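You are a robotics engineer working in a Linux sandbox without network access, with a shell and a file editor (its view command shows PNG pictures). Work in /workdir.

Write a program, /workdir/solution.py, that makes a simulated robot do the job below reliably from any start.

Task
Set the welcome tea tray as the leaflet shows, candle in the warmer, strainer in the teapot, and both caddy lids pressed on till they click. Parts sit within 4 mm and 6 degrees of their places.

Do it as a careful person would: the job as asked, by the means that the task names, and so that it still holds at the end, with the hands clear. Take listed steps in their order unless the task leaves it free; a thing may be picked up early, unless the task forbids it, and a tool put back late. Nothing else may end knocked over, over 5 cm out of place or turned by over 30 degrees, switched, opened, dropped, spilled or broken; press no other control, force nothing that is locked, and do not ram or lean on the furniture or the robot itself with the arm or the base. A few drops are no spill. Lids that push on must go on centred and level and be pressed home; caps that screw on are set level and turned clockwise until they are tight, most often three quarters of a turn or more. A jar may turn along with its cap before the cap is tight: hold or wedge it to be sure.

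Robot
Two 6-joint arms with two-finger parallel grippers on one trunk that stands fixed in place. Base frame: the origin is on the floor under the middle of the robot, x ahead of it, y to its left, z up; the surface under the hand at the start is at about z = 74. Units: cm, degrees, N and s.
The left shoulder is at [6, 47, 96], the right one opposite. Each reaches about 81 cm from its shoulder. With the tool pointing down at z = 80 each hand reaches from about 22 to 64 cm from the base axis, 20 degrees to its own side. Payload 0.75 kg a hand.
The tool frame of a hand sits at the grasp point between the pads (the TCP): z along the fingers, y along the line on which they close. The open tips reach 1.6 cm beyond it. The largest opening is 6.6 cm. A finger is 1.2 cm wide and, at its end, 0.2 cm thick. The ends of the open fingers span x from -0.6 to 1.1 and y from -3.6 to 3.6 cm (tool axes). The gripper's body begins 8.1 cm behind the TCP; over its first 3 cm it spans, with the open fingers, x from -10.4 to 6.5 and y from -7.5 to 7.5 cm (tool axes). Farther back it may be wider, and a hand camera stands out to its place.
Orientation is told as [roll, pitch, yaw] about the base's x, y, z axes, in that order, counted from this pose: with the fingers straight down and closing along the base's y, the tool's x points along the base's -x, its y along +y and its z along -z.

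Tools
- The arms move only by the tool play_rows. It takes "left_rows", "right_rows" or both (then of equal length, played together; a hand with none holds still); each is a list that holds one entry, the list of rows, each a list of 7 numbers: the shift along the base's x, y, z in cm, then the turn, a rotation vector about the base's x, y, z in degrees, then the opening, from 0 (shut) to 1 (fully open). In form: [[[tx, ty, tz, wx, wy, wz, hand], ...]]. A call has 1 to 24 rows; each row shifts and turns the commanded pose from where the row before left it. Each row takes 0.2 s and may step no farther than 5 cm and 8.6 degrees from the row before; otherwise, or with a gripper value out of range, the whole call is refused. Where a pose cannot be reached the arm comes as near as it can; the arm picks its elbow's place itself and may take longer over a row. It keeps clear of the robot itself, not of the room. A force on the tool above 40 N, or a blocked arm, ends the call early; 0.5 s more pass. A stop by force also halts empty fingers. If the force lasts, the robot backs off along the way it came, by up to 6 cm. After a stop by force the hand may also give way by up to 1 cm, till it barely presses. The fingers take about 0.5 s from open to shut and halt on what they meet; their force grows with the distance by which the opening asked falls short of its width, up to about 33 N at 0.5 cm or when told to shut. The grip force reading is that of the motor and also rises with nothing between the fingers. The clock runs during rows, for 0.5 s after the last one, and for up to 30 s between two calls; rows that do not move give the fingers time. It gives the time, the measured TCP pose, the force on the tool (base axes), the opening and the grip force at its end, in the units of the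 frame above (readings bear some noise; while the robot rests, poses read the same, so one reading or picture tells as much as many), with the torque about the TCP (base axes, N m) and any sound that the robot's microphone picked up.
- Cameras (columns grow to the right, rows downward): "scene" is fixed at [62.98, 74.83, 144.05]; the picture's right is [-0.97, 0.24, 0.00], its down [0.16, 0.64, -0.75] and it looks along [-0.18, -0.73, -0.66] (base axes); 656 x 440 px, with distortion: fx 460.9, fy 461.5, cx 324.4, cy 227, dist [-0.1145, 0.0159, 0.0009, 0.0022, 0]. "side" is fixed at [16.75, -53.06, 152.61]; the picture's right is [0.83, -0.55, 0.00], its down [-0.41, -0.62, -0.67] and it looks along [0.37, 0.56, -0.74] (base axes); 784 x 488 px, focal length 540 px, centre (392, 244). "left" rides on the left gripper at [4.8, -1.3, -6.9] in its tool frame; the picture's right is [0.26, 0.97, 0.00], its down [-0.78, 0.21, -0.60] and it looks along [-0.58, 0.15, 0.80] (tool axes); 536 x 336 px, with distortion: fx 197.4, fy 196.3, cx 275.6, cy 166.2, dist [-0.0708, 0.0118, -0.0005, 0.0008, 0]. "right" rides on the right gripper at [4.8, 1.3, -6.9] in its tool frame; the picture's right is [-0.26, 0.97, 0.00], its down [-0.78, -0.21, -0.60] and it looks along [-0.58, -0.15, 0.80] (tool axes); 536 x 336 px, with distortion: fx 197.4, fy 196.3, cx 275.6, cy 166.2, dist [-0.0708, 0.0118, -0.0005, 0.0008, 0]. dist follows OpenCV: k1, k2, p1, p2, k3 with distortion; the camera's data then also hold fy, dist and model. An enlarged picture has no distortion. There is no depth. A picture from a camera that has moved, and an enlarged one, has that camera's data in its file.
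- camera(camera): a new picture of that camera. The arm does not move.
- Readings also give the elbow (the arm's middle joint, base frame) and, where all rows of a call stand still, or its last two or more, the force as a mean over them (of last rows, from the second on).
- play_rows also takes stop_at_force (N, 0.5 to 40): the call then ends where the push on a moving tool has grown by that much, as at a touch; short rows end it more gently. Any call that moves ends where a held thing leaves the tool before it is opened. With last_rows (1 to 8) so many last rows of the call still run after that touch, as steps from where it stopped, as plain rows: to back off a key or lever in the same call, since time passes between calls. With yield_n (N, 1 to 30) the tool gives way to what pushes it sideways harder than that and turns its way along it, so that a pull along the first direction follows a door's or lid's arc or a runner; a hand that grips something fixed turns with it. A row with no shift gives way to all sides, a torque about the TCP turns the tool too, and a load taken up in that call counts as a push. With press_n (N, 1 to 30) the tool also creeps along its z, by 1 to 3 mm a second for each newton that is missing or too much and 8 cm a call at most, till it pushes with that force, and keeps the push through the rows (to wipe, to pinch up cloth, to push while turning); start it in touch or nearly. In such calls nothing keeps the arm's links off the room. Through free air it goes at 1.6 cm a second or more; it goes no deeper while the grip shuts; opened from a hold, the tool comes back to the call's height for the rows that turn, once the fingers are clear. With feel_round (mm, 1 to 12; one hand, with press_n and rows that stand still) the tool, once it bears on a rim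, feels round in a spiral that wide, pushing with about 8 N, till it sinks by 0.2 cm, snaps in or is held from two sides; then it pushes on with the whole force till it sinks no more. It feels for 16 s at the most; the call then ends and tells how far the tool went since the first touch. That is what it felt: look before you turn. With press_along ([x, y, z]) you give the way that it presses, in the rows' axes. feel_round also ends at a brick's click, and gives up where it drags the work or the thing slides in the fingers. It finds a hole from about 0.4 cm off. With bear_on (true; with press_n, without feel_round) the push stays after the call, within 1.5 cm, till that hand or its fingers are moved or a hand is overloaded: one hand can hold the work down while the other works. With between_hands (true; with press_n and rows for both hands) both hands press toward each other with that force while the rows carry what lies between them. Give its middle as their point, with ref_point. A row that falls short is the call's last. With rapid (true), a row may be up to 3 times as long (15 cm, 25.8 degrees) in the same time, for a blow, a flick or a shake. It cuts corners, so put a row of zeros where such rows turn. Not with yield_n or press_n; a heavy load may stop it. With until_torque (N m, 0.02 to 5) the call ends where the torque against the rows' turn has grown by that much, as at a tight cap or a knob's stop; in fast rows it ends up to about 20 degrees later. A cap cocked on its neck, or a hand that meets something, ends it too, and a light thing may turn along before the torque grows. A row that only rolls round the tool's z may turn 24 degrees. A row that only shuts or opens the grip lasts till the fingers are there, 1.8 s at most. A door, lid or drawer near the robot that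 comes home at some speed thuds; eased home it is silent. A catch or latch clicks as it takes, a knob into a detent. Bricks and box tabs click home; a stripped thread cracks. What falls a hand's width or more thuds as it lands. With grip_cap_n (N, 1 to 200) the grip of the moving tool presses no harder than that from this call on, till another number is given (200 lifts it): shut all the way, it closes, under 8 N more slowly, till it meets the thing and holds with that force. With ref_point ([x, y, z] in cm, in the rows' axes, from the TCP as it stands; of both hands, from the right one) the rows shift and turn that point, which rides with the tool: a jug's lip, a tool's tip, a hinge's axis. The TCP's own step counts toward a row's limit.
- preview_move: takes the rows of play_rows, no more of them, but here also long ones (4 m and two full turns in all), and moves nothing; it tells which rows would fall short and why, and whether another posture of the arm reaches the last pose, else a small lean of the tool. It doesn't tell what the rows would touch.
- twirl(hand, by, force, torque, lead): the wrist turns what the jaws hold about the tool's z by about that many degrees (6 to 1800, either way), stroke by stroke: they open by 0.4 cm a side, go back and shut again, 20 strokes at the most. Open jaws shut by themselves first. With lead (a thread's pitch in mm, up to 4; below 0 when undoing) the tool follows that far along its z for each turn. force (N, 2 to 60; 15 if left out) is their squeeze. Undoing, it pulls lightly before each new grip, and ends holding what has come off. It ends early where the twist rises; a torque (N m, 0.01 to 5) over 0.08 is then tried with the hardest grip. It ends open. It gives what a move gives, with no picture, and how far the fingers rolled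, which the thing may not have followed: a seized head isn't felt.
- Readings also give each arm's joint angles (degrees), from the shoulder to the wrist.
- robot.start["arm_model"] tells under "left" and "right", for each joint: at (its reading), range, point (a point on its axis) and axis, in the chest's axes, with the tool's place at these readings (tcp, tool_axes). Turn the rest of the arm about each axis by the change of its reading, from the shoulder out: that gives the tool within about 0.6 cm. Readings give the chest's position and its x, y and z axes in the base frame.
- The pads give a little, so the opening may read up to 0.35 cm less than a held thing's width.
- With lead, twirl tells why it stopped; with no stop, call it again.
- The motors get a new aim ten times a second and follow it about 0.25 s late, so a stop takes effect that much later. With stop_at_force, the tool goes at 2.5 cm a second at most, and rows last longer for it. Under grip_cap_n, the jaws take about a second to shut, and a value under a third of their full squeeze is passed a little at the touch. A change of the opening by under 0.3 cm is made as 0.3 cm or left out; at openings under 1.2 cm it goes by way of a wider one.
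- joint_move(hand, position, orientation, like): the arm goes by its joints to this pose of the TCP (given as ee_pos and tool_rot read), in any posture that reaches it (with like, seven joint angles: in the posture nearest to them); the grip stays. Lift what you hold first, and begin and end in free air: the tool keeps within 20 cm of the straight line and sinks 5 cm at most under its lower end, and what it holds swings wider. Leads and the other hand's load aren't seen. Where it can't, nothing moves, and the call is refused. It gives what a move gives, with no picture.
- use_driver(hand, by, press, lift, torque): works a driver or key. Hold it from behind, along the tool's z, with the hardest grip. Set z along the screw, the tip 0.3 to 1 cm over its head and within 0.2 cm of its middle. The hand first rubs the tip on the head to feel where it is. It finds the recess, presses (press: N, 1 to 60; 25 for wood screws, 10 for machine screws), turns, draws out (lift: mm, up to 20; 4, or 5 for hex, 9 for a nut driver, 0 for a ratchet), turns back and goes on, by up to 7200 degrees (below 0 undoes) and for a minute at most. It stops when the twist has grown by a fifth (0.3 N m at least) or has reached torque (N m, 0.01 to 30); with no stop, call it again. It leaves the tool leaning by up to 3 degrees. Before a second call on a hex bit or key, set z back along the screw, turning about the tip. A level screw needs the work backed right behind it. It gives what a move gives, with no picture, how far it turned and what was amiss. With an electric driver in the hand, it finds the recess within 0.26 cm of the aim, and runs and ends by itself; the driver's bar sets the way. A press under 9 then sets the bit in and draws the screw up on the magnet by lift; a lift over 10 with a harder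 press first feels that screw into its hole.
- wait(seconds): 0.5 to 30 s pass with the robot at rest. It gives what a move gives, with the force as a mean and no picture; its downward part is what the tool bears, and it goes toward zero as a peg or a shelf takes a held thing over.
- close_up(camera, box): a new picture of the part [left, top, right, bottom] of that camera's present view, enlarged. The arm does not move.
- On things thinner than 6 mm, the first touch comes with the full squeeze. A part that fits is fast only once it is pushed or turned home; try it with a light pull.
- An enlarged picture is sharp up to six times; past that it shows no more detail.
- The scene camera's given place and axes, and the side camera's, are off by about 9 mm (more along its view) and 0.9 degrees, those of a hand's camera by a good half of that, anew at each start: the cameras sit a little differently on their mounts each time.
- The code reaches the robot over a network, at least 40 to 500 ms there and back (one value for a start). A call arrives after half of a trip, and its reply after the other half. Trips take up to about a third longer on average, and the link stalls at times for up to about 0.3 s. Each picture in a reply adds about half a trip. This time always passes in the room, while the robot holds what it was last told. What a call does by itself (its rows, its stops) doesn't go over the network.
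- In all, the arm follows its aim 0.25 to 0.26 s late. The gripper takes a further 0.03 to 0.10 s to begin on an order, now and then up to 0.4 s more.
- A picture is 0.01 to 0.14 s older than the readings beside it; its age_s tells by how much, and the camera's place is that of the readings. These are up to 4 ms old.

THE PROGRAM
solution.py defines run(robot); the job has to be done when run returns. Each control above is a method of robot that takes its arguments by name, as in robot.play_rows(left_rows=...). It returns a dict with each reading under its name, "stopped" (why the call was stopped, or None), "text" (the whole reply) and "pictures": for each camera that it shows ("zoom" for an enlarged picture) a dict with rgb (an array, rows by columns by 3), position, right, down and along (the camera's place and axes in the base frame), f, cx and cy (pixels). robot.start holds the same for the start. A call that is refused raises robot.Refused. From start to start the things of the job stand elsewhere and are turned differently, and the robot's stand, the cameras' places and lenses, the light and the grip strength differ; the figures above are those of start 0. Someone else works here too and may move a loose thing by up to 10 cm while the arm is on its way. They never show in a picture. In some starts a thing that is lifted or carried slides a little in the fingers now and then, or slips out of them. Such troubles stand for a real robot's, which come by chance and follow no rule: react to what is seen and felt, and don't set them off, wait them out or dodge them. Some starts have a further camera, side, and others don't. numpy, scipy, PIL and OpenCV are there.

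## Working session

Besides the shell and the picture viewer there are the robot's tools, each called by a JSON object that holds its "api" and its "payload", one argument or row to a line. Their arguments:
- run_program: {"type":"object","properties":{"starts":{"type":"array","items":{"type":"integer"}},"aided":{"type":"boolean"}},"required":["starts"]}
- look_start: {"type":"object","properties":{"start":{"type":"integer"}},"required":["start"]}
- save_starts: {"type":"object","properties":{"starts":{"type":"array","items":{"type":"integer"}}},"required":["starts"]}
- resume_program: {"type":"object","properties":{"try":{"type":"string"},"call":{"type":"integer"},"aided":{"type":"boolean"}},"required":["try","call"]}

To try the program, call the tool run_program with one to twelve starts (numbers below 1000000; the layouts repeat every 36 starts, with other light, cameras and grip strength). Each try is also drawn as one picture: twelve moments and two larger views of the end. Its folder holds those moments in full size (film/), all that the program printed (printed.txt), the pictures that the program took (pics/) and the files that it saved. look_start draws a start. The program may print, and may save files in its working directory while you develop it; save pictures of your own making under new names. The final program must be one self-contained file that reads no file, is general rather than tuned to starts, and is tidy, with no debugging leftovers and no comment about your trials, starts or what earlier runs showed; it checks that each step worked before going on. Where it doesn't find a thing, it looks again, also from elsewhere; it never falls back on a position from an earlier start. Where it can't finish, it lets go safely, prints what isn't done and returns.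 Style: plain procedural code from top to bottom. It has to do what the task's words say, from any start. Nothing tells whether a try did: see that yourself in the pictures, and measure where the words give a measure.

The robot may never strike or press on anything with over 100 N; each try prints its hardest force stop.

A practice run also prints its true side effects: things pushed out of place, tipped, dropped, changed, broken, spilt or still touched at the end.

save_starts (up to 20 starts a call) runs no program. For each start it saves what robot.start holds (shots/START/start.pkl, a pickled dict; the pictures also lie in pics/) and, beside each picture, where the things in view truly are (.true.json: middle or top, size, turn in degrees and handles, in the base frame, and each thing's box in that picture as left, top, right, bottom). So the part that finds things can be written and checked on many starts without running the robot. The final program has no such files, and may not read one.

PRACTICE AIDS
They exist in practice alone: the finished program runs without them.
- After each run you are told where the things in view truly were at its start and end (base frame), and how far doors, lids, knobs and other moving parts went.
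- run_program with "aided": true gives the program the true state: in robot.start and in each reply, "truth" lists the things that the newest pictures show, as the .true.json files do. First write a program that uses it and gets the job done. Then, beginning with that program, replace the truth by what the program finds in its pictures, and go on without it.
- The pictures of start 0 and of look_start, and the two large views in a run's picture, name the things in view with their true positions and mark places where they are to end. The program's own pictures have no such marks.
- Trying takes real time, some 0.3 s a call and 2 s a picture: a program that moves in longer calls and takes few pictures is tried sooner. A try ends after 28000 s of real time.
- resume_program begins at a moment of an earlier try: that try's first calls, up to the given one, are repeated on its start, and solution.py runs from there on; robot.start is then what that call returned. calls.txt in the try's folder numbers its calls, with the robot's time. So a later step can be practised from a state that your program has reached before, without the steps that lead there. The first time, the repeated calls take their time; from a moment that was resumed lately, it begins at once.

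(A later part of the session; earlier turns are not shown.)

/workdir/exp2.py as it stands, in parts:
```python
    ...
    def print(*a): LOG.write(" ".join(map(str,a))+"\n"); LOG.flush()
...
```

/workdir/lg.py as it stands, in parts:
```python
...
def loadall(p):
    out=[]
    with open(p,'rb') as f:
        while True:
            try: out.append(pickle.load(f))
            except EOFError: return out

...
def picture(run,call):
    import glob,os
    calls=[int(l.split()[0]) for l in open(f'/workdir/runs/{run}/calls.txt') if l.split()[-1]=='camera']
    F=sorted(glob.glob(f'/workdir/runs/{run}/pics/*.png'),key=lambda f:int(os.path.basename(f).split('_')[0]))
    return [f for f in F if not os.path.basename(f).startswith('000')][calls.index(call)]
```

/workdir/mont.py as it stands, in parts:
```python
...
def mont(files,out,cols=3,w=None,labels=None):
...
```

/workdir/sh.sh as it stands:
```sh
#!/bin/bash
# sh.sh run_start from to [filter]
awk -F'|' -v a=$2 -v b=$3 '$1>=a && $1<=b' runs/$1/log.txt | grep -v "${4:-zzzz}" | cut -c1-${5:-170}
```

View /workdir/runs/015_start119/film.png

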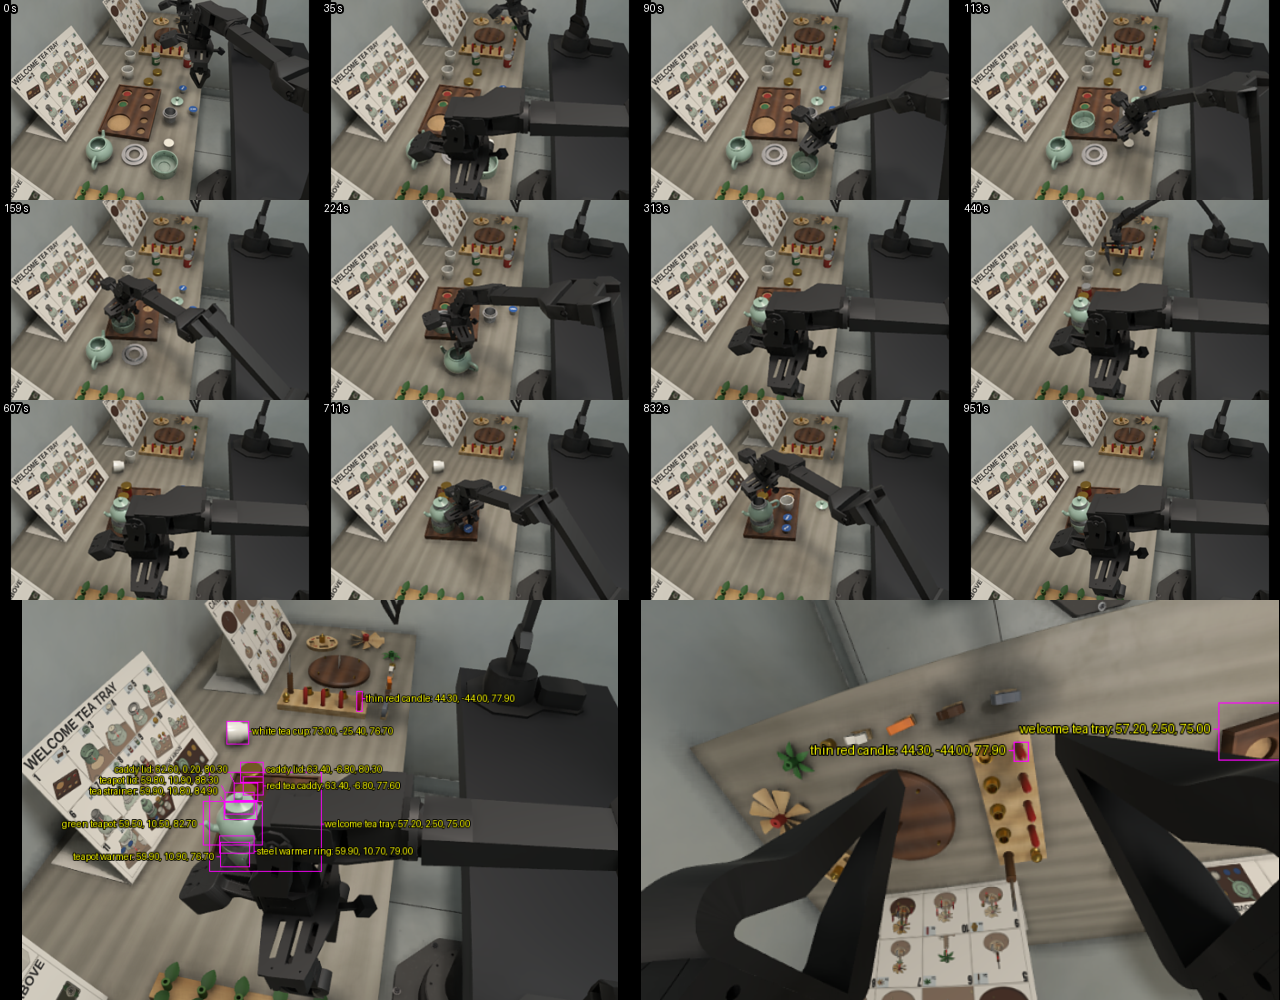

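```bash
cd /workdir && cat lg.py mont.py; ls runs/015_start127/pics | sed -n 40,70p; ls runs/015_start130/pics | tail -80 | head -30
```

```text
import pickle,sys,numpy as np
def loadall(p):
    out=[]
    with open(p,'rb') as f:
        while True:
            try: out.append(pickle.load(f))
            except EOFError: return out

def restore(run,call,D):
    """Loads the state of the look at this call into the namespace D; gives the view."""
    import glob,copy
    S=loadall(f'/workdir/runs/{run}/snaps.pkl')
    s=[v for v in S if v['call']==call][-1]
    w=[v for v in S if v['world'] and v['call']>=call][0]
    D['ARMS'].clear(); D['ARMS'].update(copy.deepcopy(s['arms'])); D['THINGS'].clear(); D['THINGS'].update(copy.deepcopy(s['things']))
    D['WORLD'].clear(); D['WORLD'].update(copy.deepcopy(w['world']))
    for t in D['THINGS'].values():
        for k,v in dict(lost=False,seat=None,clicked=False,askew=False).items(): t.setdefault(k,v)
    f=picture(run,call)
    v=D['load'](f); v.update(hand=s['hand'],tool=s['tool']); D['prepare'](v); v['pose']=s['pose']; v['found']=s['found']; v['truth']=s['truth']; v['file']=f
    return v


def picture(run,call):
    import glob,os
    calls=[int(l.split()[0]) for l in open(f'/workdir/runs/{run}/calls.txt') if l.split()[-1]=='camera']
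    F=sorted(glob.glob(f'/workdir/runs/{run}/pics/*.png'),key=lambda f:int(os.path.basename(f).split('_')[0]))
    return [f for f in F if not os.path.basename(f).startswith('000')][calls.index(call)]
import sys
from PIL import Image, ImageDraw
def mont(files,out,cols=3,w=None,labels=None):
    ims=[Image.open(f).convert('RGB') if isinstance(f,str) else f for f in files]
    if w: ims=[i.resize((w,int(i.height*w/i.width)),Image.LANCZOS) for i in ims]
    W=max(i.width for i in ims);H=max(i.height for i in ims)
    rows=(len(ims)+cols-1)//cols
    M=Image.new('RGB',(W*cols,H*rows))
    d=ImageDraw.Draw(M)
    for k,i in enumerate(ims):
        M.paste(i,((k%cols)*W,(k//cols)*H))
        l=labels[k] if labels else (files[k] if isinstance(files[k],str) else str(k))
        d.text(((k%cols)*W+3,(k//cols)*H+3),l,fill=(255,255,0))
    M.save(out)
if __name__=='__main__':
    mont(sys.argv[4:],sys.argv[1],int(sys.argv[2]),int(sys.argv[3]) or None)
045_left.png
053_left.json
053_left.png
056_left.json
056_left.png
060_left.json
060_left.png
064_right.json
064_right.png
068_right.json
068_right.png
071_right.json
071_right.png
074_right.json
074_right.png
079_right.json
079_right.png
081_right.json
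081_right.png
088_right.json
088_right.png
094_right.json
094_right.png
097_right.json
097_right.png
100_right.json
100_right.png
103_right.json
103_right.png
108_right.json
108_right.png
367_right.json
367_right.png
370_right.json
370_right.png
380_right.json
380_right.png
385_right.json
385_right.png
390_right.json
390_right.png
392_right.json
392_right.png
397_right.json
397_right.png
400_right.json
400_right.png
402_right.json
402_right.png
413_right.json
413_right.png
417_right.json
417_right.png
421_right.json
421_right.png
423_right.json
423_right.png
430_right.json
430_right.png
433_right.json
433_right.png
```

```bash
cd /workdir && grep -l "left the tool" runs/*/log.txt; for r in 015_start119 015_start130 015_start143; do n=$(grep -m1 -n "left the tool" runs/$r/log.txt | cut -d: -f1); sed -n "$((n-6)),$((n+8))p" runs/$r/log.txt | cut -c1-160; echo; done; grep -B12 -A12 "passed its limit" runs/015_start138/log.txt | cut -c1-200
```

```text
runs/013_start4/log.txt
runs/014_start75/log.txt
runs/014_start85/log.txt
runs/015_start119/log.txt
runs/015_start130/log.txt
runs/015_start143/log.txt
321|   push 18 [9.4, 7.0, 19.3] drift [-0.04 -0.12  0.10] dq [ 0.13  0.39 -0.88 -1.00  1.31 -0.01] ['snap']
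323|cup 1 -> cup 1 right cost 2.3 tilt 33 spot False
325|   locate 0.86 [-0.01 -0.01  0.01 -0.03  0.00  0.00]
330|   locate 0.78 [-0.00 -0.01  0.01 -0.03 -0.01  0.00]
332|   grip miss [ 0.07  0.05 -0.00] width 5.58
333|  set down cup 1 cup 1 [52.50  0.50 74.70]
334|      >> stopped in row 7 (right hand): the held thing left the tool; the commanded pose is now the measured one ['stopped in row 7 (right hand): the held t
334|TROUBLE the right arm was stopped in row 7 (right hand): the held thing left the tool; the commanded pose is now the measured one
335|find cup 1 right [ 57.18 -10.05  74.00]
339|   recognise level 0.41 [57.13 -9.78 74.00] False
339|   recognise askew 0.47 [57.29 -9.70 74.07] lean 15
341|   recognise level 0.32 [57.19 -9.79 74.00] False
341|   recognise askew 0.39 [56.84 -9.58 74.37] lean 16
341|   recognise askew 0.43 [ 71.95 -24.05  76.16] lean 18
343|   recognise level 0.30 [57.48 -9.73 74.02] False

173|   recognise askew 0.72 [59.46 10.17 79.18] lean 1
173|strainer -> strainer left cost 4.0 tilt 36 spot False
175|   locate 0.64 [ 0.00  0.00  0.00  0.02 -0.01  0.00]
180|   locate 0.67 [ 0.00 -0.00 -0.00  0.00 -0.02  0.00]
183|   grip miss [ 0.01 -0.04 -0.11] width 4.81
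184|  set down strainer strainer [59.31 10.25 82.53]
185|      >> stopped in row 7 (left hand): the held thing left the tool; the commanded pose is now the measured one ['stopped in row 7 (left hand): the held thi
185|TROUBLE the left arm was stopped in row 7 (left hand): the held thing left the tool; the commanded pose is now the measured one
186|find strainer right [43.53 -8.83 74.00]
189|   recognise level 0.25 [45.59 -8.54 74.00] False
189|   recognise askew 0.28 [45.24 -8.31 74.48] lean 24
189|   recognise level 0.25 [ 34.43 -12.05  74.00] False
189|   recognise askew 0.32 [ 34.15 -11.88  73.51] lean 3
189|   recognise askew 0.29 [ 33.44 -11.39  75.32] lean 13
191|   recognise level 0.28 [45.71 -8.35 74.01] False

164|   seat ring lost False
164|teapot -> teapot left cost 3.5 tilt 33 spot False
166|   locate 0.77 [ 0.00  0.00 -0.00  0.00 -0.00 -0.00]
170|   locate 0.73 [ 0.00  0.00 -0.00  0.01  0.00  0.02]
171|   grip miss [0.09 0.10 0.15] width 5.86
172|  set down teapot teapot [47.66 -8.49 79.13]
173|      >> stopped in row 5 (left hand): the held thing left the tool; the commanded pose is now the measured one ['stopped in row 5 (left hand): the held thi
173|TROUBLE the left arm was stopped in row 5 (left hand): the held thing left the tool; the commanded pose is now the measured one
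174|find teapot left [58.11 23.93 74.00]
178|   recognise level 0.67 [58.55 25.11 74.00] False
178|   recognise askew 0.64 [58.79 24.90 74.12] lean 5
178|   recognise level 0.68 [58.54 25.12 74.00] False
178|   recognise askew 0.68 [58.62 25.14 73.94] lean 0
178|   recognise askew 0.64 [58.16 25.10 74.25] lean 2
178|teapot -> teapot left cost 3.5 tilt 33 spot False

330|   lower from [-0.04 -0.00  1.74] to 0.35 left [-0.01 -0.02  0.39]
331|   lower from [-0.04 -0.00  1.74] to -0.15 left [0.15 0.04 0.15]
332|   in hand 0.81 [-0.01  0.00 -0.02 -0.21 -1.05  0.09]
332|   down? [0.06 0.02 0.22] highest 0.23 lean 0.4
333|   sprang [ 0.00 -0.02 -0.02] 5
335|   let go level 0.77 [0.13 0.02 0.11] askew 0.77 [0.09 0.01 0.16] lean 0.5 turn 0.0
335|   seat cap 2 lost False
335|press cap 2 right tilt 27.0 cost 2.3
337|   locate 0.80 [-0.01 -0.00  0.01 -0.00  0.01  0.00]
343|   push 10 [-4.4, -2.5, 12.5] drift [0.18 0.08 0.21] dq [-0.01  0.24 -0.52 -0.09  0.71  0.05] []
344|   push 18 [-0.2, 0.4, 19.7] drift [0.06 0.03 0.18] dq [ 0.03  0.08 -0.24 -0.21  0.87  0.21] []
345|   push 26 [9.5, 5.8, 27.1] drift [-0.01 -0.04  0.22] dq [-0.07 -0.04 -0.13  0.11  1.08  0.02] []
346|      >> stopped in row 6 (right hand): the force on the tool passed its limit at 40 N (the readings are from after the stop); the commanded pose is now the measured one ['heard: snap', 'stops so 
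346|TROUBLE the right arm was stopped in row 6 (right hand): the force on the tool passed its limit at 40 N (the readings are from after the stop); the commanded pose is now the measured one
347|      >> None ['stops so far: 1, the hardest at 40 N']
348|      >> None ['stops so far: 1, the hardest at 40 N']
348|cup 1 -> cup 1 right cost 1.7 tilt 21 spot False
349|      >> None ['stops so far: 1, the hardest at 40 N']
350|      >> None ['stops so far: 1, the hardest at 40 N']
351|      >> None ['stops so far: 1, the hardest at 40 N']
352|   locate 0.90 [ 0.00  0.00 -0.00  0.00  0.01  0.00]
353|      >> None ['stops so far: 1, the hardest at 40 N']
354|      >> None ['stops so far: 1, the hardest at 40 N']
355|      >> None ['stops so far: 1, the hardest at 40 N']
356|      >> None ['stops so far: 1, the hardest at 40 N']
357|   locate 0.75 [-0.00  0.00  0.00 -0.00 -0.01 -0.00]
```

```bash
cd /workdir && cat dev.py && python3 - <<'E'
from lg import *
from mont import mont
fs=[picture('015_start130',c) for c in (189,191,193)]+[picture('015_start119',c) for c in (339,341,343)]+[picture('015_start127',c) for c in (157,162,174)]
mont(fs,'pics/m.png',3,None)
E
```

```text
import glob,json,pickle,time,os,sys
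for _f in sorted(glob.glob('/workdir/src/[a-y]_*.py')): exec(compile(open(_f).read(),_f,'exec'))
from mont import mont
from PIL import Image
np.set_printoptions(precision=2,suppress=True,linewidth=220)
KIND={'welcome tea tray':'tray','teapot warmer':'warmer','warmer candle':'candle','steel warmer ring':'ring','green teapot':'teapot','tea strainer':'strainer','teapot lid':'lid','white tea cup':'cup','milk portion':'milk','green tea caddy':'caddy','red tea caddy':'caddy','caddy lid':'cap'}
def load_pic(path):
    d=json.load(open(path[:-4]+'.json')); d['rgb']=cv2.imread(path)[:,:,::-1].copy(); return d
def load(path): return make_view(load_pic(path))
def from_truth(L):
    out=[]
    for t in L:
        if t['name'] not in KIND: continue
        k=KIND[t['name']]; x,y,z=t['centre']; T=upright(x,y,t['foot_top_z'][0],t['yaw'])
        if k=='teapot': T[:3,3]-=T[:3,0]*0.5
        nm=t['name'].split()[0] if k=='caddy' else k
        if k in('cup','milk','cap'): nm+=' %d'%(1+sum(o['kind']==k for o in out))
        out.append(dict(kind=k,name=nm,pose=T))
    return out
def truth(s):
    from lay import things
    return from_truth(things(s%36))
def draw(view,things,zoom=2,crop=None,dots=True):
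    im=cv2.resize(view['rgb'],None,fx=zoom,fy=zoom,interpolation=cv2.INTER_CUBIC)
    for t in things:
        P,N=outline(view,t,things,5 if dots else 4)
        if not len(P): continue
        for u in (project(view,P)+.5)*zoom-.5: cv2.circle(im,(int(u[0]*16),int(u[1]*16)),12,(255,0,255),-1,cv2.LINE_AA,4)
    if crop is not None: im=im[int(crop[1]*zoom):int(crop[3]*zoom),int(crop[0]*zoom):int(crop[2]*zoom)]
    return Image.fromarray(im)
ON=[.1,.1,.02,.05,.05,.01]

LOG=[]
def note(*a): LOG.append('['+' '.join(map(str,a)).strip()+']')
def snapshot(v): pass
```

View /workdir/pics/m.png

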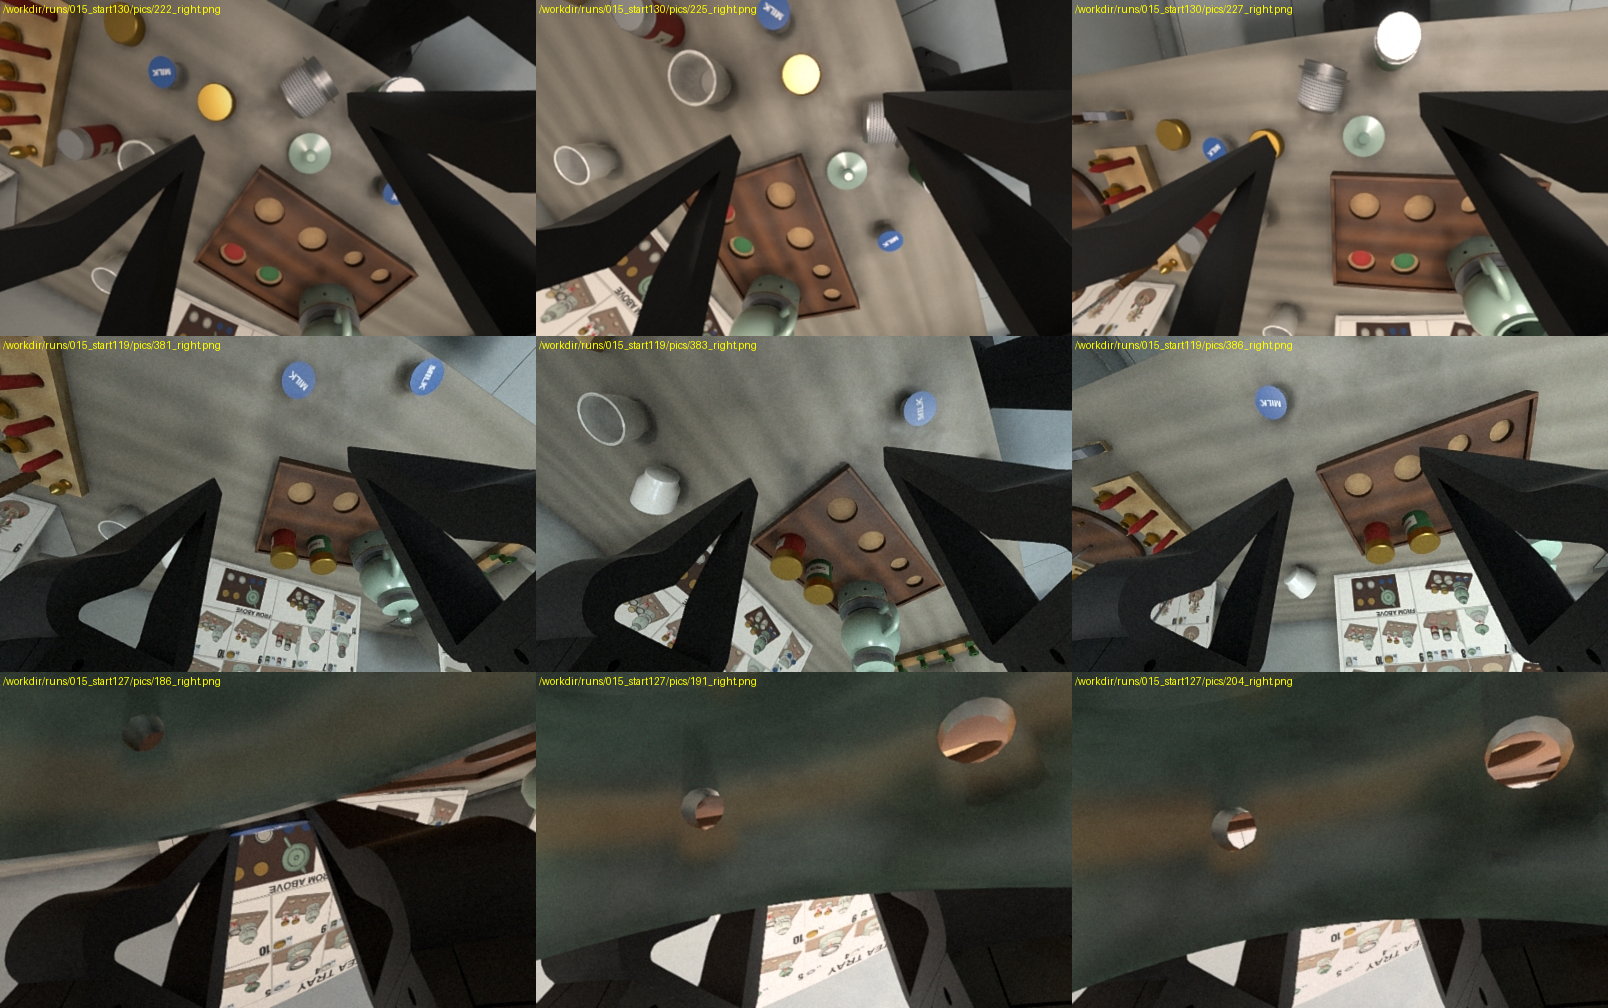

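```bash
cd /workdir && for r in 013_start4 014_start75 014_start85; do n=$(grep -m1 -n "left the tool" runs/$r/log.txt | cut -d: -f1); sed -n "$((n-2)),$((n+4))p" runs/$r/log.txt | cut -c1-110; echo; done; grep -h -B3 "grip on the strainer failed" runs/015_*/log.txt | grep -v TROUBLE | cut -c1-120; grep -h -A4 "^[0-9]*|strainer ->" runs/015_*/log.txt | grep "grip miss\|strainer ->" | paste - - | cut -c1-150; ./sh.sh 015_start119 500 545; python3 - <<'E'
from lg import *
for r,c in (('015_start119',341),('015_start130',189),('015_start130',193),('015_start130',251),('015_start136',10000)):
    S=loadall(f'runs/{r}/snaps.pkl'); s=[v for v in S if v['call']<=c and v['truth']]
    for s in s[-2:]:
      for t in s['truth']:
        if t['name'] in('white tea cup','tea strainer') and (t.get('tilt',0)>1 or c>9999): print(r,s['call'],t)
import numpy as np,glob
print(max(max(m['r'][h+'_joint angles'][1] for h in('left','right') if h+'_joint angles' in m['r']) for f in glob.glob('runs/01[45]*/moves.pkl') for m in loadall(f)))
E
```

```text
73|   locate 0.69 [-0.00  0.00  0.00 -0.02 -0.01 -0.00]
74|   grip miss [-0.16  0.09  0.01] width 0.27
76|      >> stopped in row 5 (left hand): the held thing left the tool; the commanded pose is now the measured
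76|real 401 cpu 16

160|   locate 0.80 [-0.00 -0.00 -0.00  0.03  0.00 -0.00]
161|   grip miss [-0.05 -0.04 -0.12] width 4.73
162|      >> stopped in row 6 (left hand): the held thing left the tool; the commanded pose is now the measure
162|TROUBLE the left arm was stopped in row 6 (left hand): the held thing left the tool; the commanded pose is
164|find strainer left [31.79  6.58 74.00]
168|   recognise level 0.65 [31.97  7.66 74.00] False
168|   recognise askew 0.70 [32.14  7.61 74.00] lean 2

216|   grip miss [0.10 0.04 0.20] width 5.68
217|  set down cup 2 cup 2 [46.03 -7.49 74.74]
218|      >> stopped in row 8 (right hand): the held thing left the tool; the commanded pose is now the measur
218|TROUBLE the right arm was stopped in row 8 (right hand): the held thing left the tool; the commanded pose 
220|find cup 2 right [ 64.11 -16.49  74.00]
224|   recognise level 0.21 [ 64.33 -16.15  74.00] False
224|   recognise askew 0.43 [ 65.15 -15.73  74.93] lean 44

276|   locate 0.81 [-0.00 -0.00  0.00 -0.01  0.00  0.00]
280|   locate 0.77 [ 0.00 -0.00 -0.00 -0.02 -0.00  0.00]
281|   grip miss [-0.01  0.02 -0.09] width 5.71
--
198|   locate 0.64 [-0.01 -0.01  0.01 -0.01 -0.00  0.00]
201|   locate 0.69 [-0.00 -0.00 -0.00 -0.02 -0.01  0.00]
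202|   grip miss [ 0.02 -0.04 -0.07] width 5.73
--
209|   locate 0.69 [-0.01 -0.01  0.01 -0.00 -0.00  0.00]
212|   locate 0.69 [ 0.00  0.00 -0.00 -0.01 -0.02  0.00]
213|   grip miss [-0.05 -0.09 -0.01] width 5.7
--
202|   locate 0.78 [-0.01 -0.00  0.01  0.01 -0.00  0.00]
207|   locate 0.76 [-0.00 -0.00  0.00  0.01 -0.02  0.00]
208|   grip miss [-0.05 -0.02 -0.03] width 5.7
171|strainer -> strainer left cost 2.7 tilt 24 spot False	177|   grip miss [-0.01  0.07  0.01] width 4.75
559|strainer -> strainer left cost 8.2 tilt 24 spot True	566|   grip miss [ 0.01 -0.12  0.02] width 4.75
598|strainer -> strainer left cost 2.9 tilt 27 spot False	606|   grip miss [-0.06  0.11  0.13] width 4.75
149|strainer -> strainer right cost 3.2 tilt 27 spot False	157|   grip miss [-0.00 -0.01  0.06] width 4.75
187|strainer -> strainer left cost 2.9 tilt 24 spot False	192|strainer -> strainer left cost 3.0 tilt 24 spot False
199|   grip miss [ 0.15 -0.03 -0.07] width 5.28	173|strainer -> strainer left cost 4.0 tilt 36 spot False
183|   grip miss [ 0.01 -0.04 -0.11] width 4.81	149|strainer -> strainer left cost 2.9 tilt 27 spot False
157|   grip miss [0.18 0.04 0.04] width 4.75	156|strainer -> strainer left cost 3.4 tilt 30 spot False
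163|   grip miss [ 0.16 -0.03  0.03] width 4.73	273|strainer -> strainer right cost 3.1 tilt 24 spot False
281|   grip miss [-0.01  0.02 -0.09] width 5.71	286|strainer -> strainer right cost 3.1 tilt 24 spot False
293|   grip miss [ 0.04 -0.10 -0.10] width 4.72	166|strainer -> strainer left cost 4.2 tilt 42 spot False
175|   grip miss [ 0.00 -0.04  0.02] width 4.72	196|strainer -> strainer right cost 3.1 tilt 24 spot False
202|   grip miss [ 0.02 -0.04 -0.07] width 5.73	207|strainer -> strainer right cost 3.0 tilt 24 spot False
213|   grip miss [-0.05 -0.09 -0.01] width 5.7	218|strainer -> strainer right cost 2.9 tilt 24 spot False
224|   grip miss [ 0.04 -0.05  0.04] width 5.25	186|strainer -> strainer left cost 3.0 tilt 24 spot False
192|   grip miss [-0.02  0.05  0.01] width 4.79	199|strainer -> strainer right cost 2.2 tilt 12 spot False
208|   grip miss [-0.05 -0.02 -0.03] width 5.7	213|strainer -> strainer right cost 2.2 tilt 15 spot False
221|   grip miss [-0.01 -0.16 -0.04] width 5.29	
502|   lower from [ 0.01 -0.03  1.25] to -0.15 left [-0.08 -0.09 -0.01]
503|   in hand 0.77 [-0.02  0.01  0.01 -0.50 -0.39  0.08]
503|   down? [-0.13 -0.06  0.01] highest 0.02 lean 0.3
504|   sprang [ 0.01 -0.03  0.14] 5
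506|   let go level 0.74 [-0.11 -0.03  0.02] askew 0.74 [-0.13  0.02  0.07] lean 1.2 turn 0.0
506|   seat milk 1 lost False
506|milk 2 -> milk 2 left cost 3.9 tilt 36 spot False
508|   locate 0.77 [ 0.00 -0.00 -0.00  0.00 -0.02  0.00]
514|   locate 0.81 [ 0.01 -0.02 -0.01  0.03  0.02 -0.00]
518|   grip miss [ 0.19 -0.08  0.16] width 3.25
519|  set down milk 2 milk 2 [50.46  7.48 74.70]
521|   in hand 0.83 [ 0.07  0.00  0.07 -0.16 -1.67  0.07]
523|   in hand 0.80 [-0.00  0.00 -0.01 -0.14 -0.11  0.08]
526|   lower from [-0.02  0.07  1.19] to -0.15 left [ 0.03 -0.02  0.07]
527|   in hand 0.79 [ 0.05  0.01 -0.09 -0.03  2.28  0.07]
527|   down? [-0.02  0.09  0.08] highest 0.13 lean 2.0
528|   sprang [0.08 0.00 0.14] 5
530|   let go level 0.78 [-0.01  0.04  0.05] askew 0.79 [-0.04  0.07  0.08] lean 0.4 turn 0.0
530|   seat milk 2 lost False
533|inspect {'tray': (0.75, 158), 'ring': (0.78, 23), 'cap 1': (0.64, 43), 'cap 2': (0.77, 50), 'cup 2': (0.65, 66), 'warmer': (0.86, 20), 'milk 1': (0.81, 28), 'milk 2':
535|inspect {'tray': (0.76, 139), 'ring': (0.5, 26), 'cap 1': (0.8, 43), 'cap 2': (0.83, 49), 'cup 2': (0.71, 54), 'teapot': (0.4, 46), 'warmer': (0.8, 30), 'lid': (0.37,
535|   teapot 0.53 [ 0.10  0.03  0.04  0.01 -0.12  6.26]
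535|find teapot left [59.77 11.65 79.13]
537|   LOST lid 0.18 77
537|   recognise level 0.55 [59.97 11.50 79.14] True
537|   recognise askew 0.61 [59.93 11.50 79.19] lean 2
537|find ring left [59.84 11.50 78.22]
539|   recognise level 0.60 [59.90 11.53 78.22] True
539|   recognise askew 0.58 [59.58 11.72 78.11] lean 1
539|find lid left [59.80 11.65 86.79]
541|   recognise level 0.58 [60.14 11.60 86.81] True
541|   recognise askew 0.60 [60.16 11.63 86.88] lean 1
541|find strainer left [59.76 11.56 82.48]
543|   recognise level 0.41 [59.81 11.55 82.48] True
543|   recognise askew 0.58 [59.98 11.50 82.45] lean 2
543|lid -> lid left cost 6.8 tilt 27 spot True
545|   locate 0.59 [-0.00 -0.00 -0.00 -0.01 -0.00 -0.00]
015_start119 339 {'name': 'white tea cup', 'centre': [73.0, -25.4, 76.7], 'size': [5.8, 5.7, 5.2], 'yaw': -75.0, 'tilt': 86, 'foot_top_z': [72.8, 80.7]}
015_start119 341 {'name': 'white tea cup', 'centre': [73.0, -25.4, 76.7], 'size': [5.8, 5.7, 5.2], 'yaw': -75.0, 'tilt': 86, 'foot_top_z': [72.8, 80.7]}
015_start130 189 {'name': 'tea strainer', 'centre': [31.9, -11.0, 76.7], 'size': [6.0, 6.0, 5.0], 'yaw': -58.0, 'tilt': 81, 'foot_top_z': [73.1, 80.4]}
015_start130 191 {'name': 'tea strainer', 'centre': [31.9, -11.0, 76.7], 'size': [6.0, 6.0, 5.0], 'yaw': -58.0, 'tilt': 81, 'foot_top_z': [73.1, 80.4]}
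015_start130 193 {'name': 'tea strainer', 'centre': [31.9, -11.0, 76.7], 'size': [6.0, 6.0, 5.0], 'yaw': -58.0, 'tilt': 81, 'foot_top_z': [73.1, 80.4]}
015_start130 191 {'name': 'tea strainer', 'centre': [31.9, -11.0, 76.7], 'size': [6.0, 6.0, 5.0], 'yaw': -58.0, 'tilt': 81, 'foot_top_z': [73.1, 80.4]}
015_start130 193 {'name': 'tea strainer', 'centre': [31.9, -11.0, 76.7], 'size': [6.0, 6.0, 5.0], 'yaw': -58.0, 'tilt': 81, 'foot_top_z': [73.1, 80.4]}
015_start136 529 {'name': 'tea strainer', 'centre': [53.4, -2.3, 84.9], 'size': [6.0, 6.0, 5.0], 'yaw': -36.0, 'tilt': 0, 'foot_top_z': [82.4, 87.4]}
015_start136 529 {'name': 'white tea cup', 'centre': [48.9, -14.7, 77.2], 'size': [5.8, 5.7, 5.2], 'yaw': -26.0, 'tilt': 0, 'foot_top_z': [74.6, 79.8]}
015_start136 529 {'name': 'white tea cup', 'centre': [51.7, -21.9, 77.3], 'size': [5.8, 5.7, 5.2], 'yaw': -113.0, 'tilt': 3, 'foot_top_z': [74.5, 80.1]}
015_start136 531 {'name': 'tea strainer', 'centre': [53.4, -2.3, 84.9], 'size': [6.0, 6.0, 5.0], 'yaw': -36.0, 'tilt': 0, 'foot_top_z': [82.4, 87.4]}
015_start136 531 {'name': 'white tea cup', 'centre': [48.9, -14.7, 77.2], 'size': [5.8, 5.7, 5.2], 'yaw': -26.0, 'tilt': 0, 'foot_top_z': [74.6, 79.8]}
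015_start136 531 {'name': 'white tea cup', 'centre': [51.7, -21.9, 77.3], 'size': [5.8, 5.7, 5.2], 'yaw': -113.0, 'tilt': 3, 'foot_top_z': [74.5, 80.1]}
70.4
```

```bash
cd /workdir && grep -h "   teapot 0" runs/01[45]*/log.txt | cut -c1-90; grep -h "slid\|tray to\|pinch" runs/015*/log.txt | cut -c1-150; grep -B8 -A32 "does not get at the cup" runs/015_start136/log.txt | cut -c1-150; python3 stats.py 015
```

```text
466|   teapot 0.52 [ 0.05  0.14 -0.00 -0.02 -0.09  0.15]
566|   teapot 0.61 [ 0.20  0.02  0.04  0.30 -0.18  1.66]
402|   teapot 0.70 [0.15 0.01 0.05 0.15 0.03 1.81]
455|   teapot 0.69 [ 0.05 -0.01  0.02  0.10 -0.20  0.33]
395|   teapot 0.60 [0.16 0.01 0.00 0.16 0.07 0.77]
373|   teapot 0.66 [ 0.14 -0.03  0.03  0.04 -0.12  0.72]
443|   teapot 0.64 [ 0.23 -0.02  0.00  0.15 -0.23  1.45]
402|   teapot 0.60 [ 0.14  0.01 -0.00  0.17 -0.06  0.22]
387|   teapot 0.66 [ 0.10 -0.06  0.01  0.06  0.02  0.24]
535|   teapot 0.53 [ 0.10  0.03  0.04  0.01 -0.12  6.26]
647|   teapot 0.60 [ 0.02 -0.01  0.05 -0.14 -0.03  1.47]
381|   teapot 0.55 [ 0.17  0.08  0.02  0.12 -0.07  0.14]
499|   teapot 0.62 [-0.01  0.23  0.00  0.05 -0.03  0.51]
472|   teapot 0.72 [-0.01 -0.07  0.02  0.08  0.06  0.54]
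367|   teapot 0.61 [ 0.11  0.14  0.02  0.09 -0.02 -0.86]
408|   teapot 0.59 [ 0.19  0.13  0.03  0.01  0.11 -1.20]
531|   teapot 0.59 [-0.01  0.08  0.03  0.19 -0.14 -0.54]
441|   teapot 0.56 [-0.07  0.04  0.02  0.27 -0.04 -0.18]
461|   teapot 0.54 [ 0.03  0.01  0.01  0.17 -0.07  0.38]
416|   teapot 0.56 [ 0.05  0.13  0.02  0.12 -0.22 -0.74]
535|   teapot 0.66 [ 0.04 -0.06  0.03 -0.15  0.12  0.61]
30|tray to [-2.20  0.00  0.00 -0.00 -0.00  8.00] []
30|pinch left [-12.00  -9.82] tilt 3.0 cost 2.1 twist 2.1
43|   slid [-1.36  0.70  0.14  0.09 -0.96  7.44] of [-2.17 -0.03  0.03 -0.08  0.01  7.92]
30|tray to [-1.10  1.91  0.00  0.00  0.00  0.00] []
30|pinch left [-14.32  -7.50] tilt 0.0 cost 1.8 twist 0.5
41|   slid [-1.22  1.48  0.18 -0.57 -0.45 -0.02] of [-1.12  1.91  0.00 -0.02  0.03  0.03]
30|tray to [-2.00  3.46  0.00  0.00  0.00 -8.00] []
30|pinch left [-8.00 -9.82] tilt 3.0 cost 1.9 twist 0.8
42|   slid [-2.62  2.32  0.09 -0.66  0.11 -8.06] of [-1.97  3.45  0.00 -0.11  0.01 -8.08]
30|tray to [-2.00  3.46  0.00  0.00  0.00  0.00] []
30|pinch left [-12.00  -9.82] tilt 3.0 cost 2.0 twist 1.4
41|   slid [-2.34  2.58  0.13 -0.45 -0.20 -0.52] of [-2.01  3.45  0.02 -0.04  0.09  0.02]
30|tray to [-1.91  1.10  0.00  0.00  0.00  0.00] []
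30|pinch left [-8.00 -9.82] tilt 6.0 cost 2.0 twist 0.9
38|   slid [-1.43  1.18  0.13 -0.60 -0.26  0.27] of [-1.96  1.05  0.04 -0.20  0.04  0.01]
30|tray to [0.00 2.20 0.00 0.00 0.00 0.00] []
30|pinch right [14.32  0.00] tilt 9.0 cost 2.1 twist 1.0
38|   slid [ 0.62  0.79 -0.23 -1.02  0.35 -0.44] of [ 0.01  2.25 -0.00  0.09  0.00  0.05]
42|tray to [-0.47  1.45  0.01  0.01 -0.02 -0.21] []
42|pinch left [-14.32  -3.75] tilt 6.0 cost 1.7 twist 0.2
55|   slid [-0.84  0.78  0.07 -0.36  0.08 -0.31] of [-0.47  1.40  0.01  0.02 -0.01 -0.19]
30|tray to [-3.46 -2.00  0.00  0.00 -0.00 24.00] [('candle', np.float64(6.344280182368905)), ('strainer', np.float64(7.54318478200627))]
45|tray to [-3.49 -1.96  0.05  0.10  0.05 23.97] [('strainer', np.float64(7.739651674817162))]
61|tray to [-3.48 -1.96  0.06  0.04  0.08 24.09] []
61|pinch left [-12.00  -9.82] tilt 15.0 cost 2.9 twist 0.1
74|   slid [-2.05 -0.56 -0.05  1.09 -0.78 24.04] of [-3.50 -1.95  0.07 -0.04  0.11 24.05]
79|tray to [-0.55 -0.56  0.00  0.05  0.03  5.32] []
79|pinch right [-14.32  -7.50] tilt 12.0 cost 2.3 twist 0.5
87|   slid [-0.60 -0.57 -0.11  0.41  0.25  4.71] of [-0.58 -0.53  0.00  0.03  0.03  5.31]
30|tray to [-2.00  3.46  0.00 -0.00 -0.00  8.00] [('teapot', np.float64(inf))]
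30|tray to [-2.00  3.46  0.00 -0.00 -0.00  8.00] [('teapot', np.float64(inf))]
30|tray to [-2.00  3.46  0.00 -0.00 -0.00  8.00] [('teapot', np.float64(inf))]
30|tray to [-2.00  3.46  0.00 -0.00 -0.00  8.00] [('teapot', np.float64(inf))]
30|tray to [-2.00  3.46  0.00 -0.00 -0.00  8.00] [('teapot', np.float64(inf))]
30|tray to [-2.00  3.46  0.00 -0.00 -0.00  8.00] [('teapot', np.float64(inf))]
30|tray to [-2.00  3.46  0.00 -0.00 -0.00  8.00] [('teapot', np.float64(inf))]
30|tray to [-4.00  0.00  0.00 -0.00  0.00  8.00] []
30|pinch right [-8.00 -9.82] tilt 6.0 cost 2.5 twist 2.2
44|   slid [-2.85 -1.15  0.08 -0.36 -0.29  6.86] of [-3.99 -0.01  0.00 -0.00 -0.02  8.00]
30|tray to [0.00 2.20 0.00 0.00 0.00 0.00] []
30|pinch right [14.32  0.00] tilt 3.0 cost 1.4 twist 0.0
40|   slid [ 0.63  1.12 -0.19 -0.79  0.37 -0.34] of [ 0.01  2.25 -0.01  0.07  0.02  0.10]
44|tray to [-0.46  1.08 -0.01  0.08 -0.00 -0.08] []
44|pinch left [-14.32  -7.50] tilt 0.0 cost 1.8 twist 1.1
56|   slid [-0.67  0.38  0.21 -0.51 -0.63 -0.22] of [-0.50  1.04 -0.01  0.07  0.00  0.01]
30|tray to [-1.91 -1.10  0.00 -0.00  0.00 -8.00] []
30|pinch right [-14.32   7.50] tilt 0.0 cost 1.5 twist 0.3
38|   slid [-1.75 -0.81  0.10  0.47 -0.10 -7.59] of [-1.92 -1.07 -0.01  0.04  0.06 -8.01]
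42|tray to [-0.04 -0.15  0.00 -0.04  0.03 -1.06] []
42|pinch right [-14.32   0.00] tilt 6.0 cost 4.4 twist 8.4
50|   slid [ 0.08  0.00  0.03  0.15 -0.08 -0.48] of [-0.03 -0.17  0.00 -0.00  0.05 -0.88]
54|tray to [-0.05 -0.14  0.01 -0.04  0.03 -1.02] []
54|pinch right [-14.32   0.00] tilt 6.0 cost 4.2 twist 8.0
65|   slid [-0.11  0.01  0.02  0.06 -0.21 -0.41] of [-0.04 -0.14  0.01 -0.01  0.05 -0.81]
451|   in hand 0.82 [-0.03 -0.01  0.00  0.03 -0.29  0.04]
451|   down? [-0.01  0.02 -0.03] highest -0.02 lean 0.2
452|   sprang [0.12 0.04 0.12] 5
454|   let go level 0.87 [ 0.00  0.01 -0.01] askew 0.90 [ 0.04  0.07 -0.03] lean 1.0 turn 0.0
454|   seat cup 1 lost False
454|cup 1 -> cup 2 right cost 1.6 tilt 15 spot False
456|   locate 0.88 [-0.00 -0.00  0.00  0.01 -0.01  0.00]
460|   locate 0.82 [-0.00 -0.00  0.00  0.00  0.00  0.00]
463|TROUBLE the hand does not get at the cup 1
465|cup 1 -> cup 2 right cost 1.6 tilt 15 spot False
467|   locate 0.86 [ 0.00 -0.00  0.00  0.01 -0.01  0.00]
471|   locate 0.81 [-0.00 -0.00 -0.00 -0.00  0.00 -0.00]
475|   grip miss [-0.13  0.11 -0.28] width 5.63
476|  set down cup 1 cup 2 [ 51.73 -22.37  74.67]
478|   in hand 0.81 [ 0.07 -0.06  0.11  0.41  0.04  0.01]
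480|   in hand 0.80 [-0.00  0.01  0.00 -0.12 -0.02  0.03]
482|   lower from [-0.00  0.00  1.33] to -0.15 left [0.09 0.16 0.10]
483|   in hand 0.80 [ 0.00 -0.00  0.00  0.06  0.07 -0.02]
483|   down? [0.01 0.13 0.12] highest 0.13 lean 0.3
484|   sprang [-0.03 -0.08  0.05] 5
486|   let go level 0.79 [-0.14  0.07  0.11] askew 0.86 [0.06 0.18 0.06] lean 3.2 turn 0.0
486|   seat cup 2 lost False
486|milk 1 -> milk 1 right cost 2.1 tilt 15 spot False
488|   locate 0.79 [-0.00 -0.00 -0.01  0.01  0.01  0.00]
491|   locate 0.79 [ 0.00  0.00 -0.01  0.00 -0.01 -0.00]
492|   grip miss [ 0.12 -0.05  0.08] width 3.22
493|  set down milk 1 milk 1 [43.34 -3.34 74.66]
495|   in hand 0.83 [ 0.06 -0.05 -0.09  0.91  0.24 -0.28]
497|   in hand 0.77 [-0.00 -0.00  0.01 -0.01 -0.08 -0.03]
500|   lower from [-0.05 -0.02  1.14] to -0.15 left [0.08 0.10 0.27]
501|   lower from [-0.05 -0.02  1.14] to -0.45 left [0.13 0.17 0.16]
502|   in hand 0.82 [ 0.10 -0.00 -0.04 -0.24  2.14  0.05]
502|   down? [-0.01  0.19  0.14] highest 0.19 lean 2.0
503|   sprang [-0.12  0.01  0.21] 5
505|   let go level 0.72 [0.08 0.06 0.06] askew 0.77 [-0.02  0.22  0.23] lean 2.7 turn 0.0
505|   seat milk 1 lost False
505|milk 2 -> milk 2 right cost 1.9 tilt 12 spot False
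507|   locate 0.78 [ 0.00 -0.00 -0.00  0.01  0.01 -0.00]
512|   locate 0.82 [-0.00  0.00  0.00 -0.00 -0.01  0.00]
513|   grip miss [0.08 0.03 0.00] width 3.18
514|  set down milk 2 milk 2 [45.34 -8.63 74.66]
warmer    attempts [1, 1, 1, 1, 1, 1, 1, 2, 2, 2, 3, 4] 
    level min 0.74 askew-level max 0.01 off max 0.14 askew z [-0.11 -0.03] lean max 0.9 | in hand [0.59 0.65 0.7 ] locate [0.15 0.53 0.73] width [0.3  0.45] sprang [0.19 0.18 0.33]
candle    attempts [1, 1, 1, 1, 1, 1, 1, 1, 2, 2, 2, 2] 
    level min 0.68 askew-level max 0.13 off max 0.11 askew z [-0.15  0.09] lean max 3.8 | in hand [0.63 0.67 0.76] locate [0.51 0.58 0.7 ] width [3.64 3.69] sprang [0.23 0.25 0.54]
ring      attempts [1, 1, 1, 1, 1, 1, 1, 3, 3, 3, 3] 
    level min 0.50 askew-level max 0.02 off max 0.13 askew z [-0.07  0.15] lean max 2.8 | in hand [0.59 0.6  0.69] locate [0.56 0.6  0.69] width [0.2  0.29] sprang [0.29 0.2  0.25]
teapot    attempts [1, 1, 1, 1, 1, 1, 1, 1, 1, 3, 3, 5] 
    level min 0.68 askew-level max 0.03 off max 0.25 askew z [0.01 0.15] lean max 0.8 | in hand [0.62 0.63 0.7 ] locate [0.6  0.64 0.73] width [5.84 5.95] sprang [0.43 0.25 0.62]
strainer  attempts [1, 1, 1, 1, 1, 1, 1, 1, 1, 1, 2] 
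    level min 0.67 askew-level max 0.01 off max 0.19 askew z [-0.11 -0.02] lean max 0.5 | in hand [0.59 0.63 0.69] locate [0.18 0.68 0.76] width [4.72 5.73] sprang [0.22 0.38 0.11]
lid       attempts [1, 1, 1, 1, 1, 1, 1, 1, 1, 1, 1] 
    level min 0.54 askew-level max 0.02 off max 0.26 askew z [-0.05  0.07] lean max 0.8 | in hand [0.64 0.68 0.75] locate [0.59 0.69 0.75] width [1.45 1.49] sprang [0.36 0.18 0.35]
green     attempts [1, 1, 1, 1, 1, 1, 1, 1, 3, 4, 4] 
    level min 0.66 askew-level max 0.08 off max 0.16 askew z [-0.17  0.23] lean max 1.7 | in hand [0.68 0.7  0.76] locate [0.61 0.65 0.76] width [4.23 4.3 ] sprang [0.19 0.12 0.2 ]
red       attempts [1, 1, 1, 1, 1, 1, 1, 1, 1, 2, 4] 
    level min 0.65 askew-level max 0.10 off max 0.19 askew z [-0.07  0.18] lean max 1.8 | in hand [0.63 0.71 0.79] locate [0.62 0.64 0.76] width [4.22 4.3 ] sprang [0.24 0.11 0.34]
cap       attempts [1, 1, 1, 1, 1, 1, 1, 1, 1, 1, 1, 1, 1, 1, 1, 1, 1, 1, 1, 2, 2, 3] 
    level min 0.70 askew-level max 0.05 off max 0.17 askew z [0.08 0.24] lean max 1.4 | in hand [0.73 0.77 0.83] locate [0.69 0.73 0.81] width [4.61 4.7 ] sprang [0.66 0.09 0.74]
cup       attempts [1, 1, 1, 1, 1, 1, 1, 1, 1, 1, 1, 1, 1, 1, 1, 1, 1, 1, 1, 1] 
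    level min 0.79 askew-level max 0.07 off max 0.16 askew z [-0.09  0.06] lean max 3.2 | in hand [0.55 0.68 0.79] locate [0.17 0.69 0.82] width [5.5  5.68] sprang [0.25 0.15 0.28]
milk      attempts [1, 1, 1, 1, 1, 1, 1, 1, 1, 1, 1, 1, 1, 1, 1, 1, 1, 1, 1, 1, 1, 1, 2, 2] 
    level min 0.34 askew-level max 0.48 off max 0.18 askew z [-0.02  0.64] lean max 17.3 | in hand [0.   0.1  0.78] locate [0.05 0.7  0.77] width [3.13 3.26] sprang [0.36 0.17 0.23]
start119 cap 2 right tilt 54.0 cost 5.8 10:F13 d0.1 18:F22 d0.2!
start119 cap 1 right tilt 39.0 cost 3.6 10:F13 d0.0 18:F19 d0.1!
start120 cap 1 right tilt 12.0 cost 1.1 10:F14 d0.2!
start120 cap 2 right tilt 6.0 cost 0.8 10:F16 d0.1 18:F22 d0.1 26:F29 d0.1!
start126 cap 1 left tilt 39.0 cost 4.5 10:F12 d0.1 18:F20 d0.1 26:F26 d0.2!
start126 cap 2 right tilt 39.0 cost 3.7 10:F12 d0.1 18:F20 d0.2!
start130 cap 2 right tilt 39.0 cost 3.6 10:F12 d0.1 18:F19 d0.1!
start130 cap 1 right tilt 27.0 cost 2.1 10:F12 d0.2 18:F19 d0.1!
start133 cap 1 right tilt 24.0 cost 1.9 10:F14 d0.2 18:F22 d0.1!
start133 cap 2 right tilt 15.0 cost 1.3 10:F13 d0.2 18:F19 d0.1!
start135 cap 1 right tilt 30.0 cost 2.4 10:F12 d0.1 18:F19 d0.1 26:F26 d0.2!
start135 cap 2 right tilt 21.0 cost 1.7 10:F9 d0.3 18:F15 d0.4 26:F22 d0.5!
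start136 cap 1 right tilt 18.0 cost 1.5 10:F13 d0.2 18:F19 d0.1!
start136 cap 2 right tilt 15.0 cost 1.3 10:F11 d0.1 18:F19 d0.1 26:F26 d0.1!
start138 cap 1 right tilt 39.0 cost 3.6 10:F14 d0.1 18:F19 d0.2!
start138 cap 2 right tilt 27.0 cost 2.3 10:F12 d0.2 18:F20 d0.1 26:F27 d0.0
start140 cap 2 right tilt 15.0 cost 1.1 10:F16 d0.2 18:F20 d0.1!
start140 cap 1 right tilt 9.0 cost 0.8 10:F8 d0.2 18:F14 d0.1 26:F20 d0.1 34:F27 d0.1!
start141 cap 2 right tilt 21.0 cost 1.8 10:F12 d0.2 18:F19 d0.1!
start141 cap 1 right tilt 15.0 cost 1.2 10:F14 d0.3 18:F20 d0.2 26:F26 d0.1!
start143 cap 1 left tilt 12.0 cost 2.1 10:F16 d0.1 18:F21 d0.1 26:F28 d0.1!
start143 cap 2 left tilt 6.0 cost 1.8 10:F9 d0.0 18:F16 d0.1!
```

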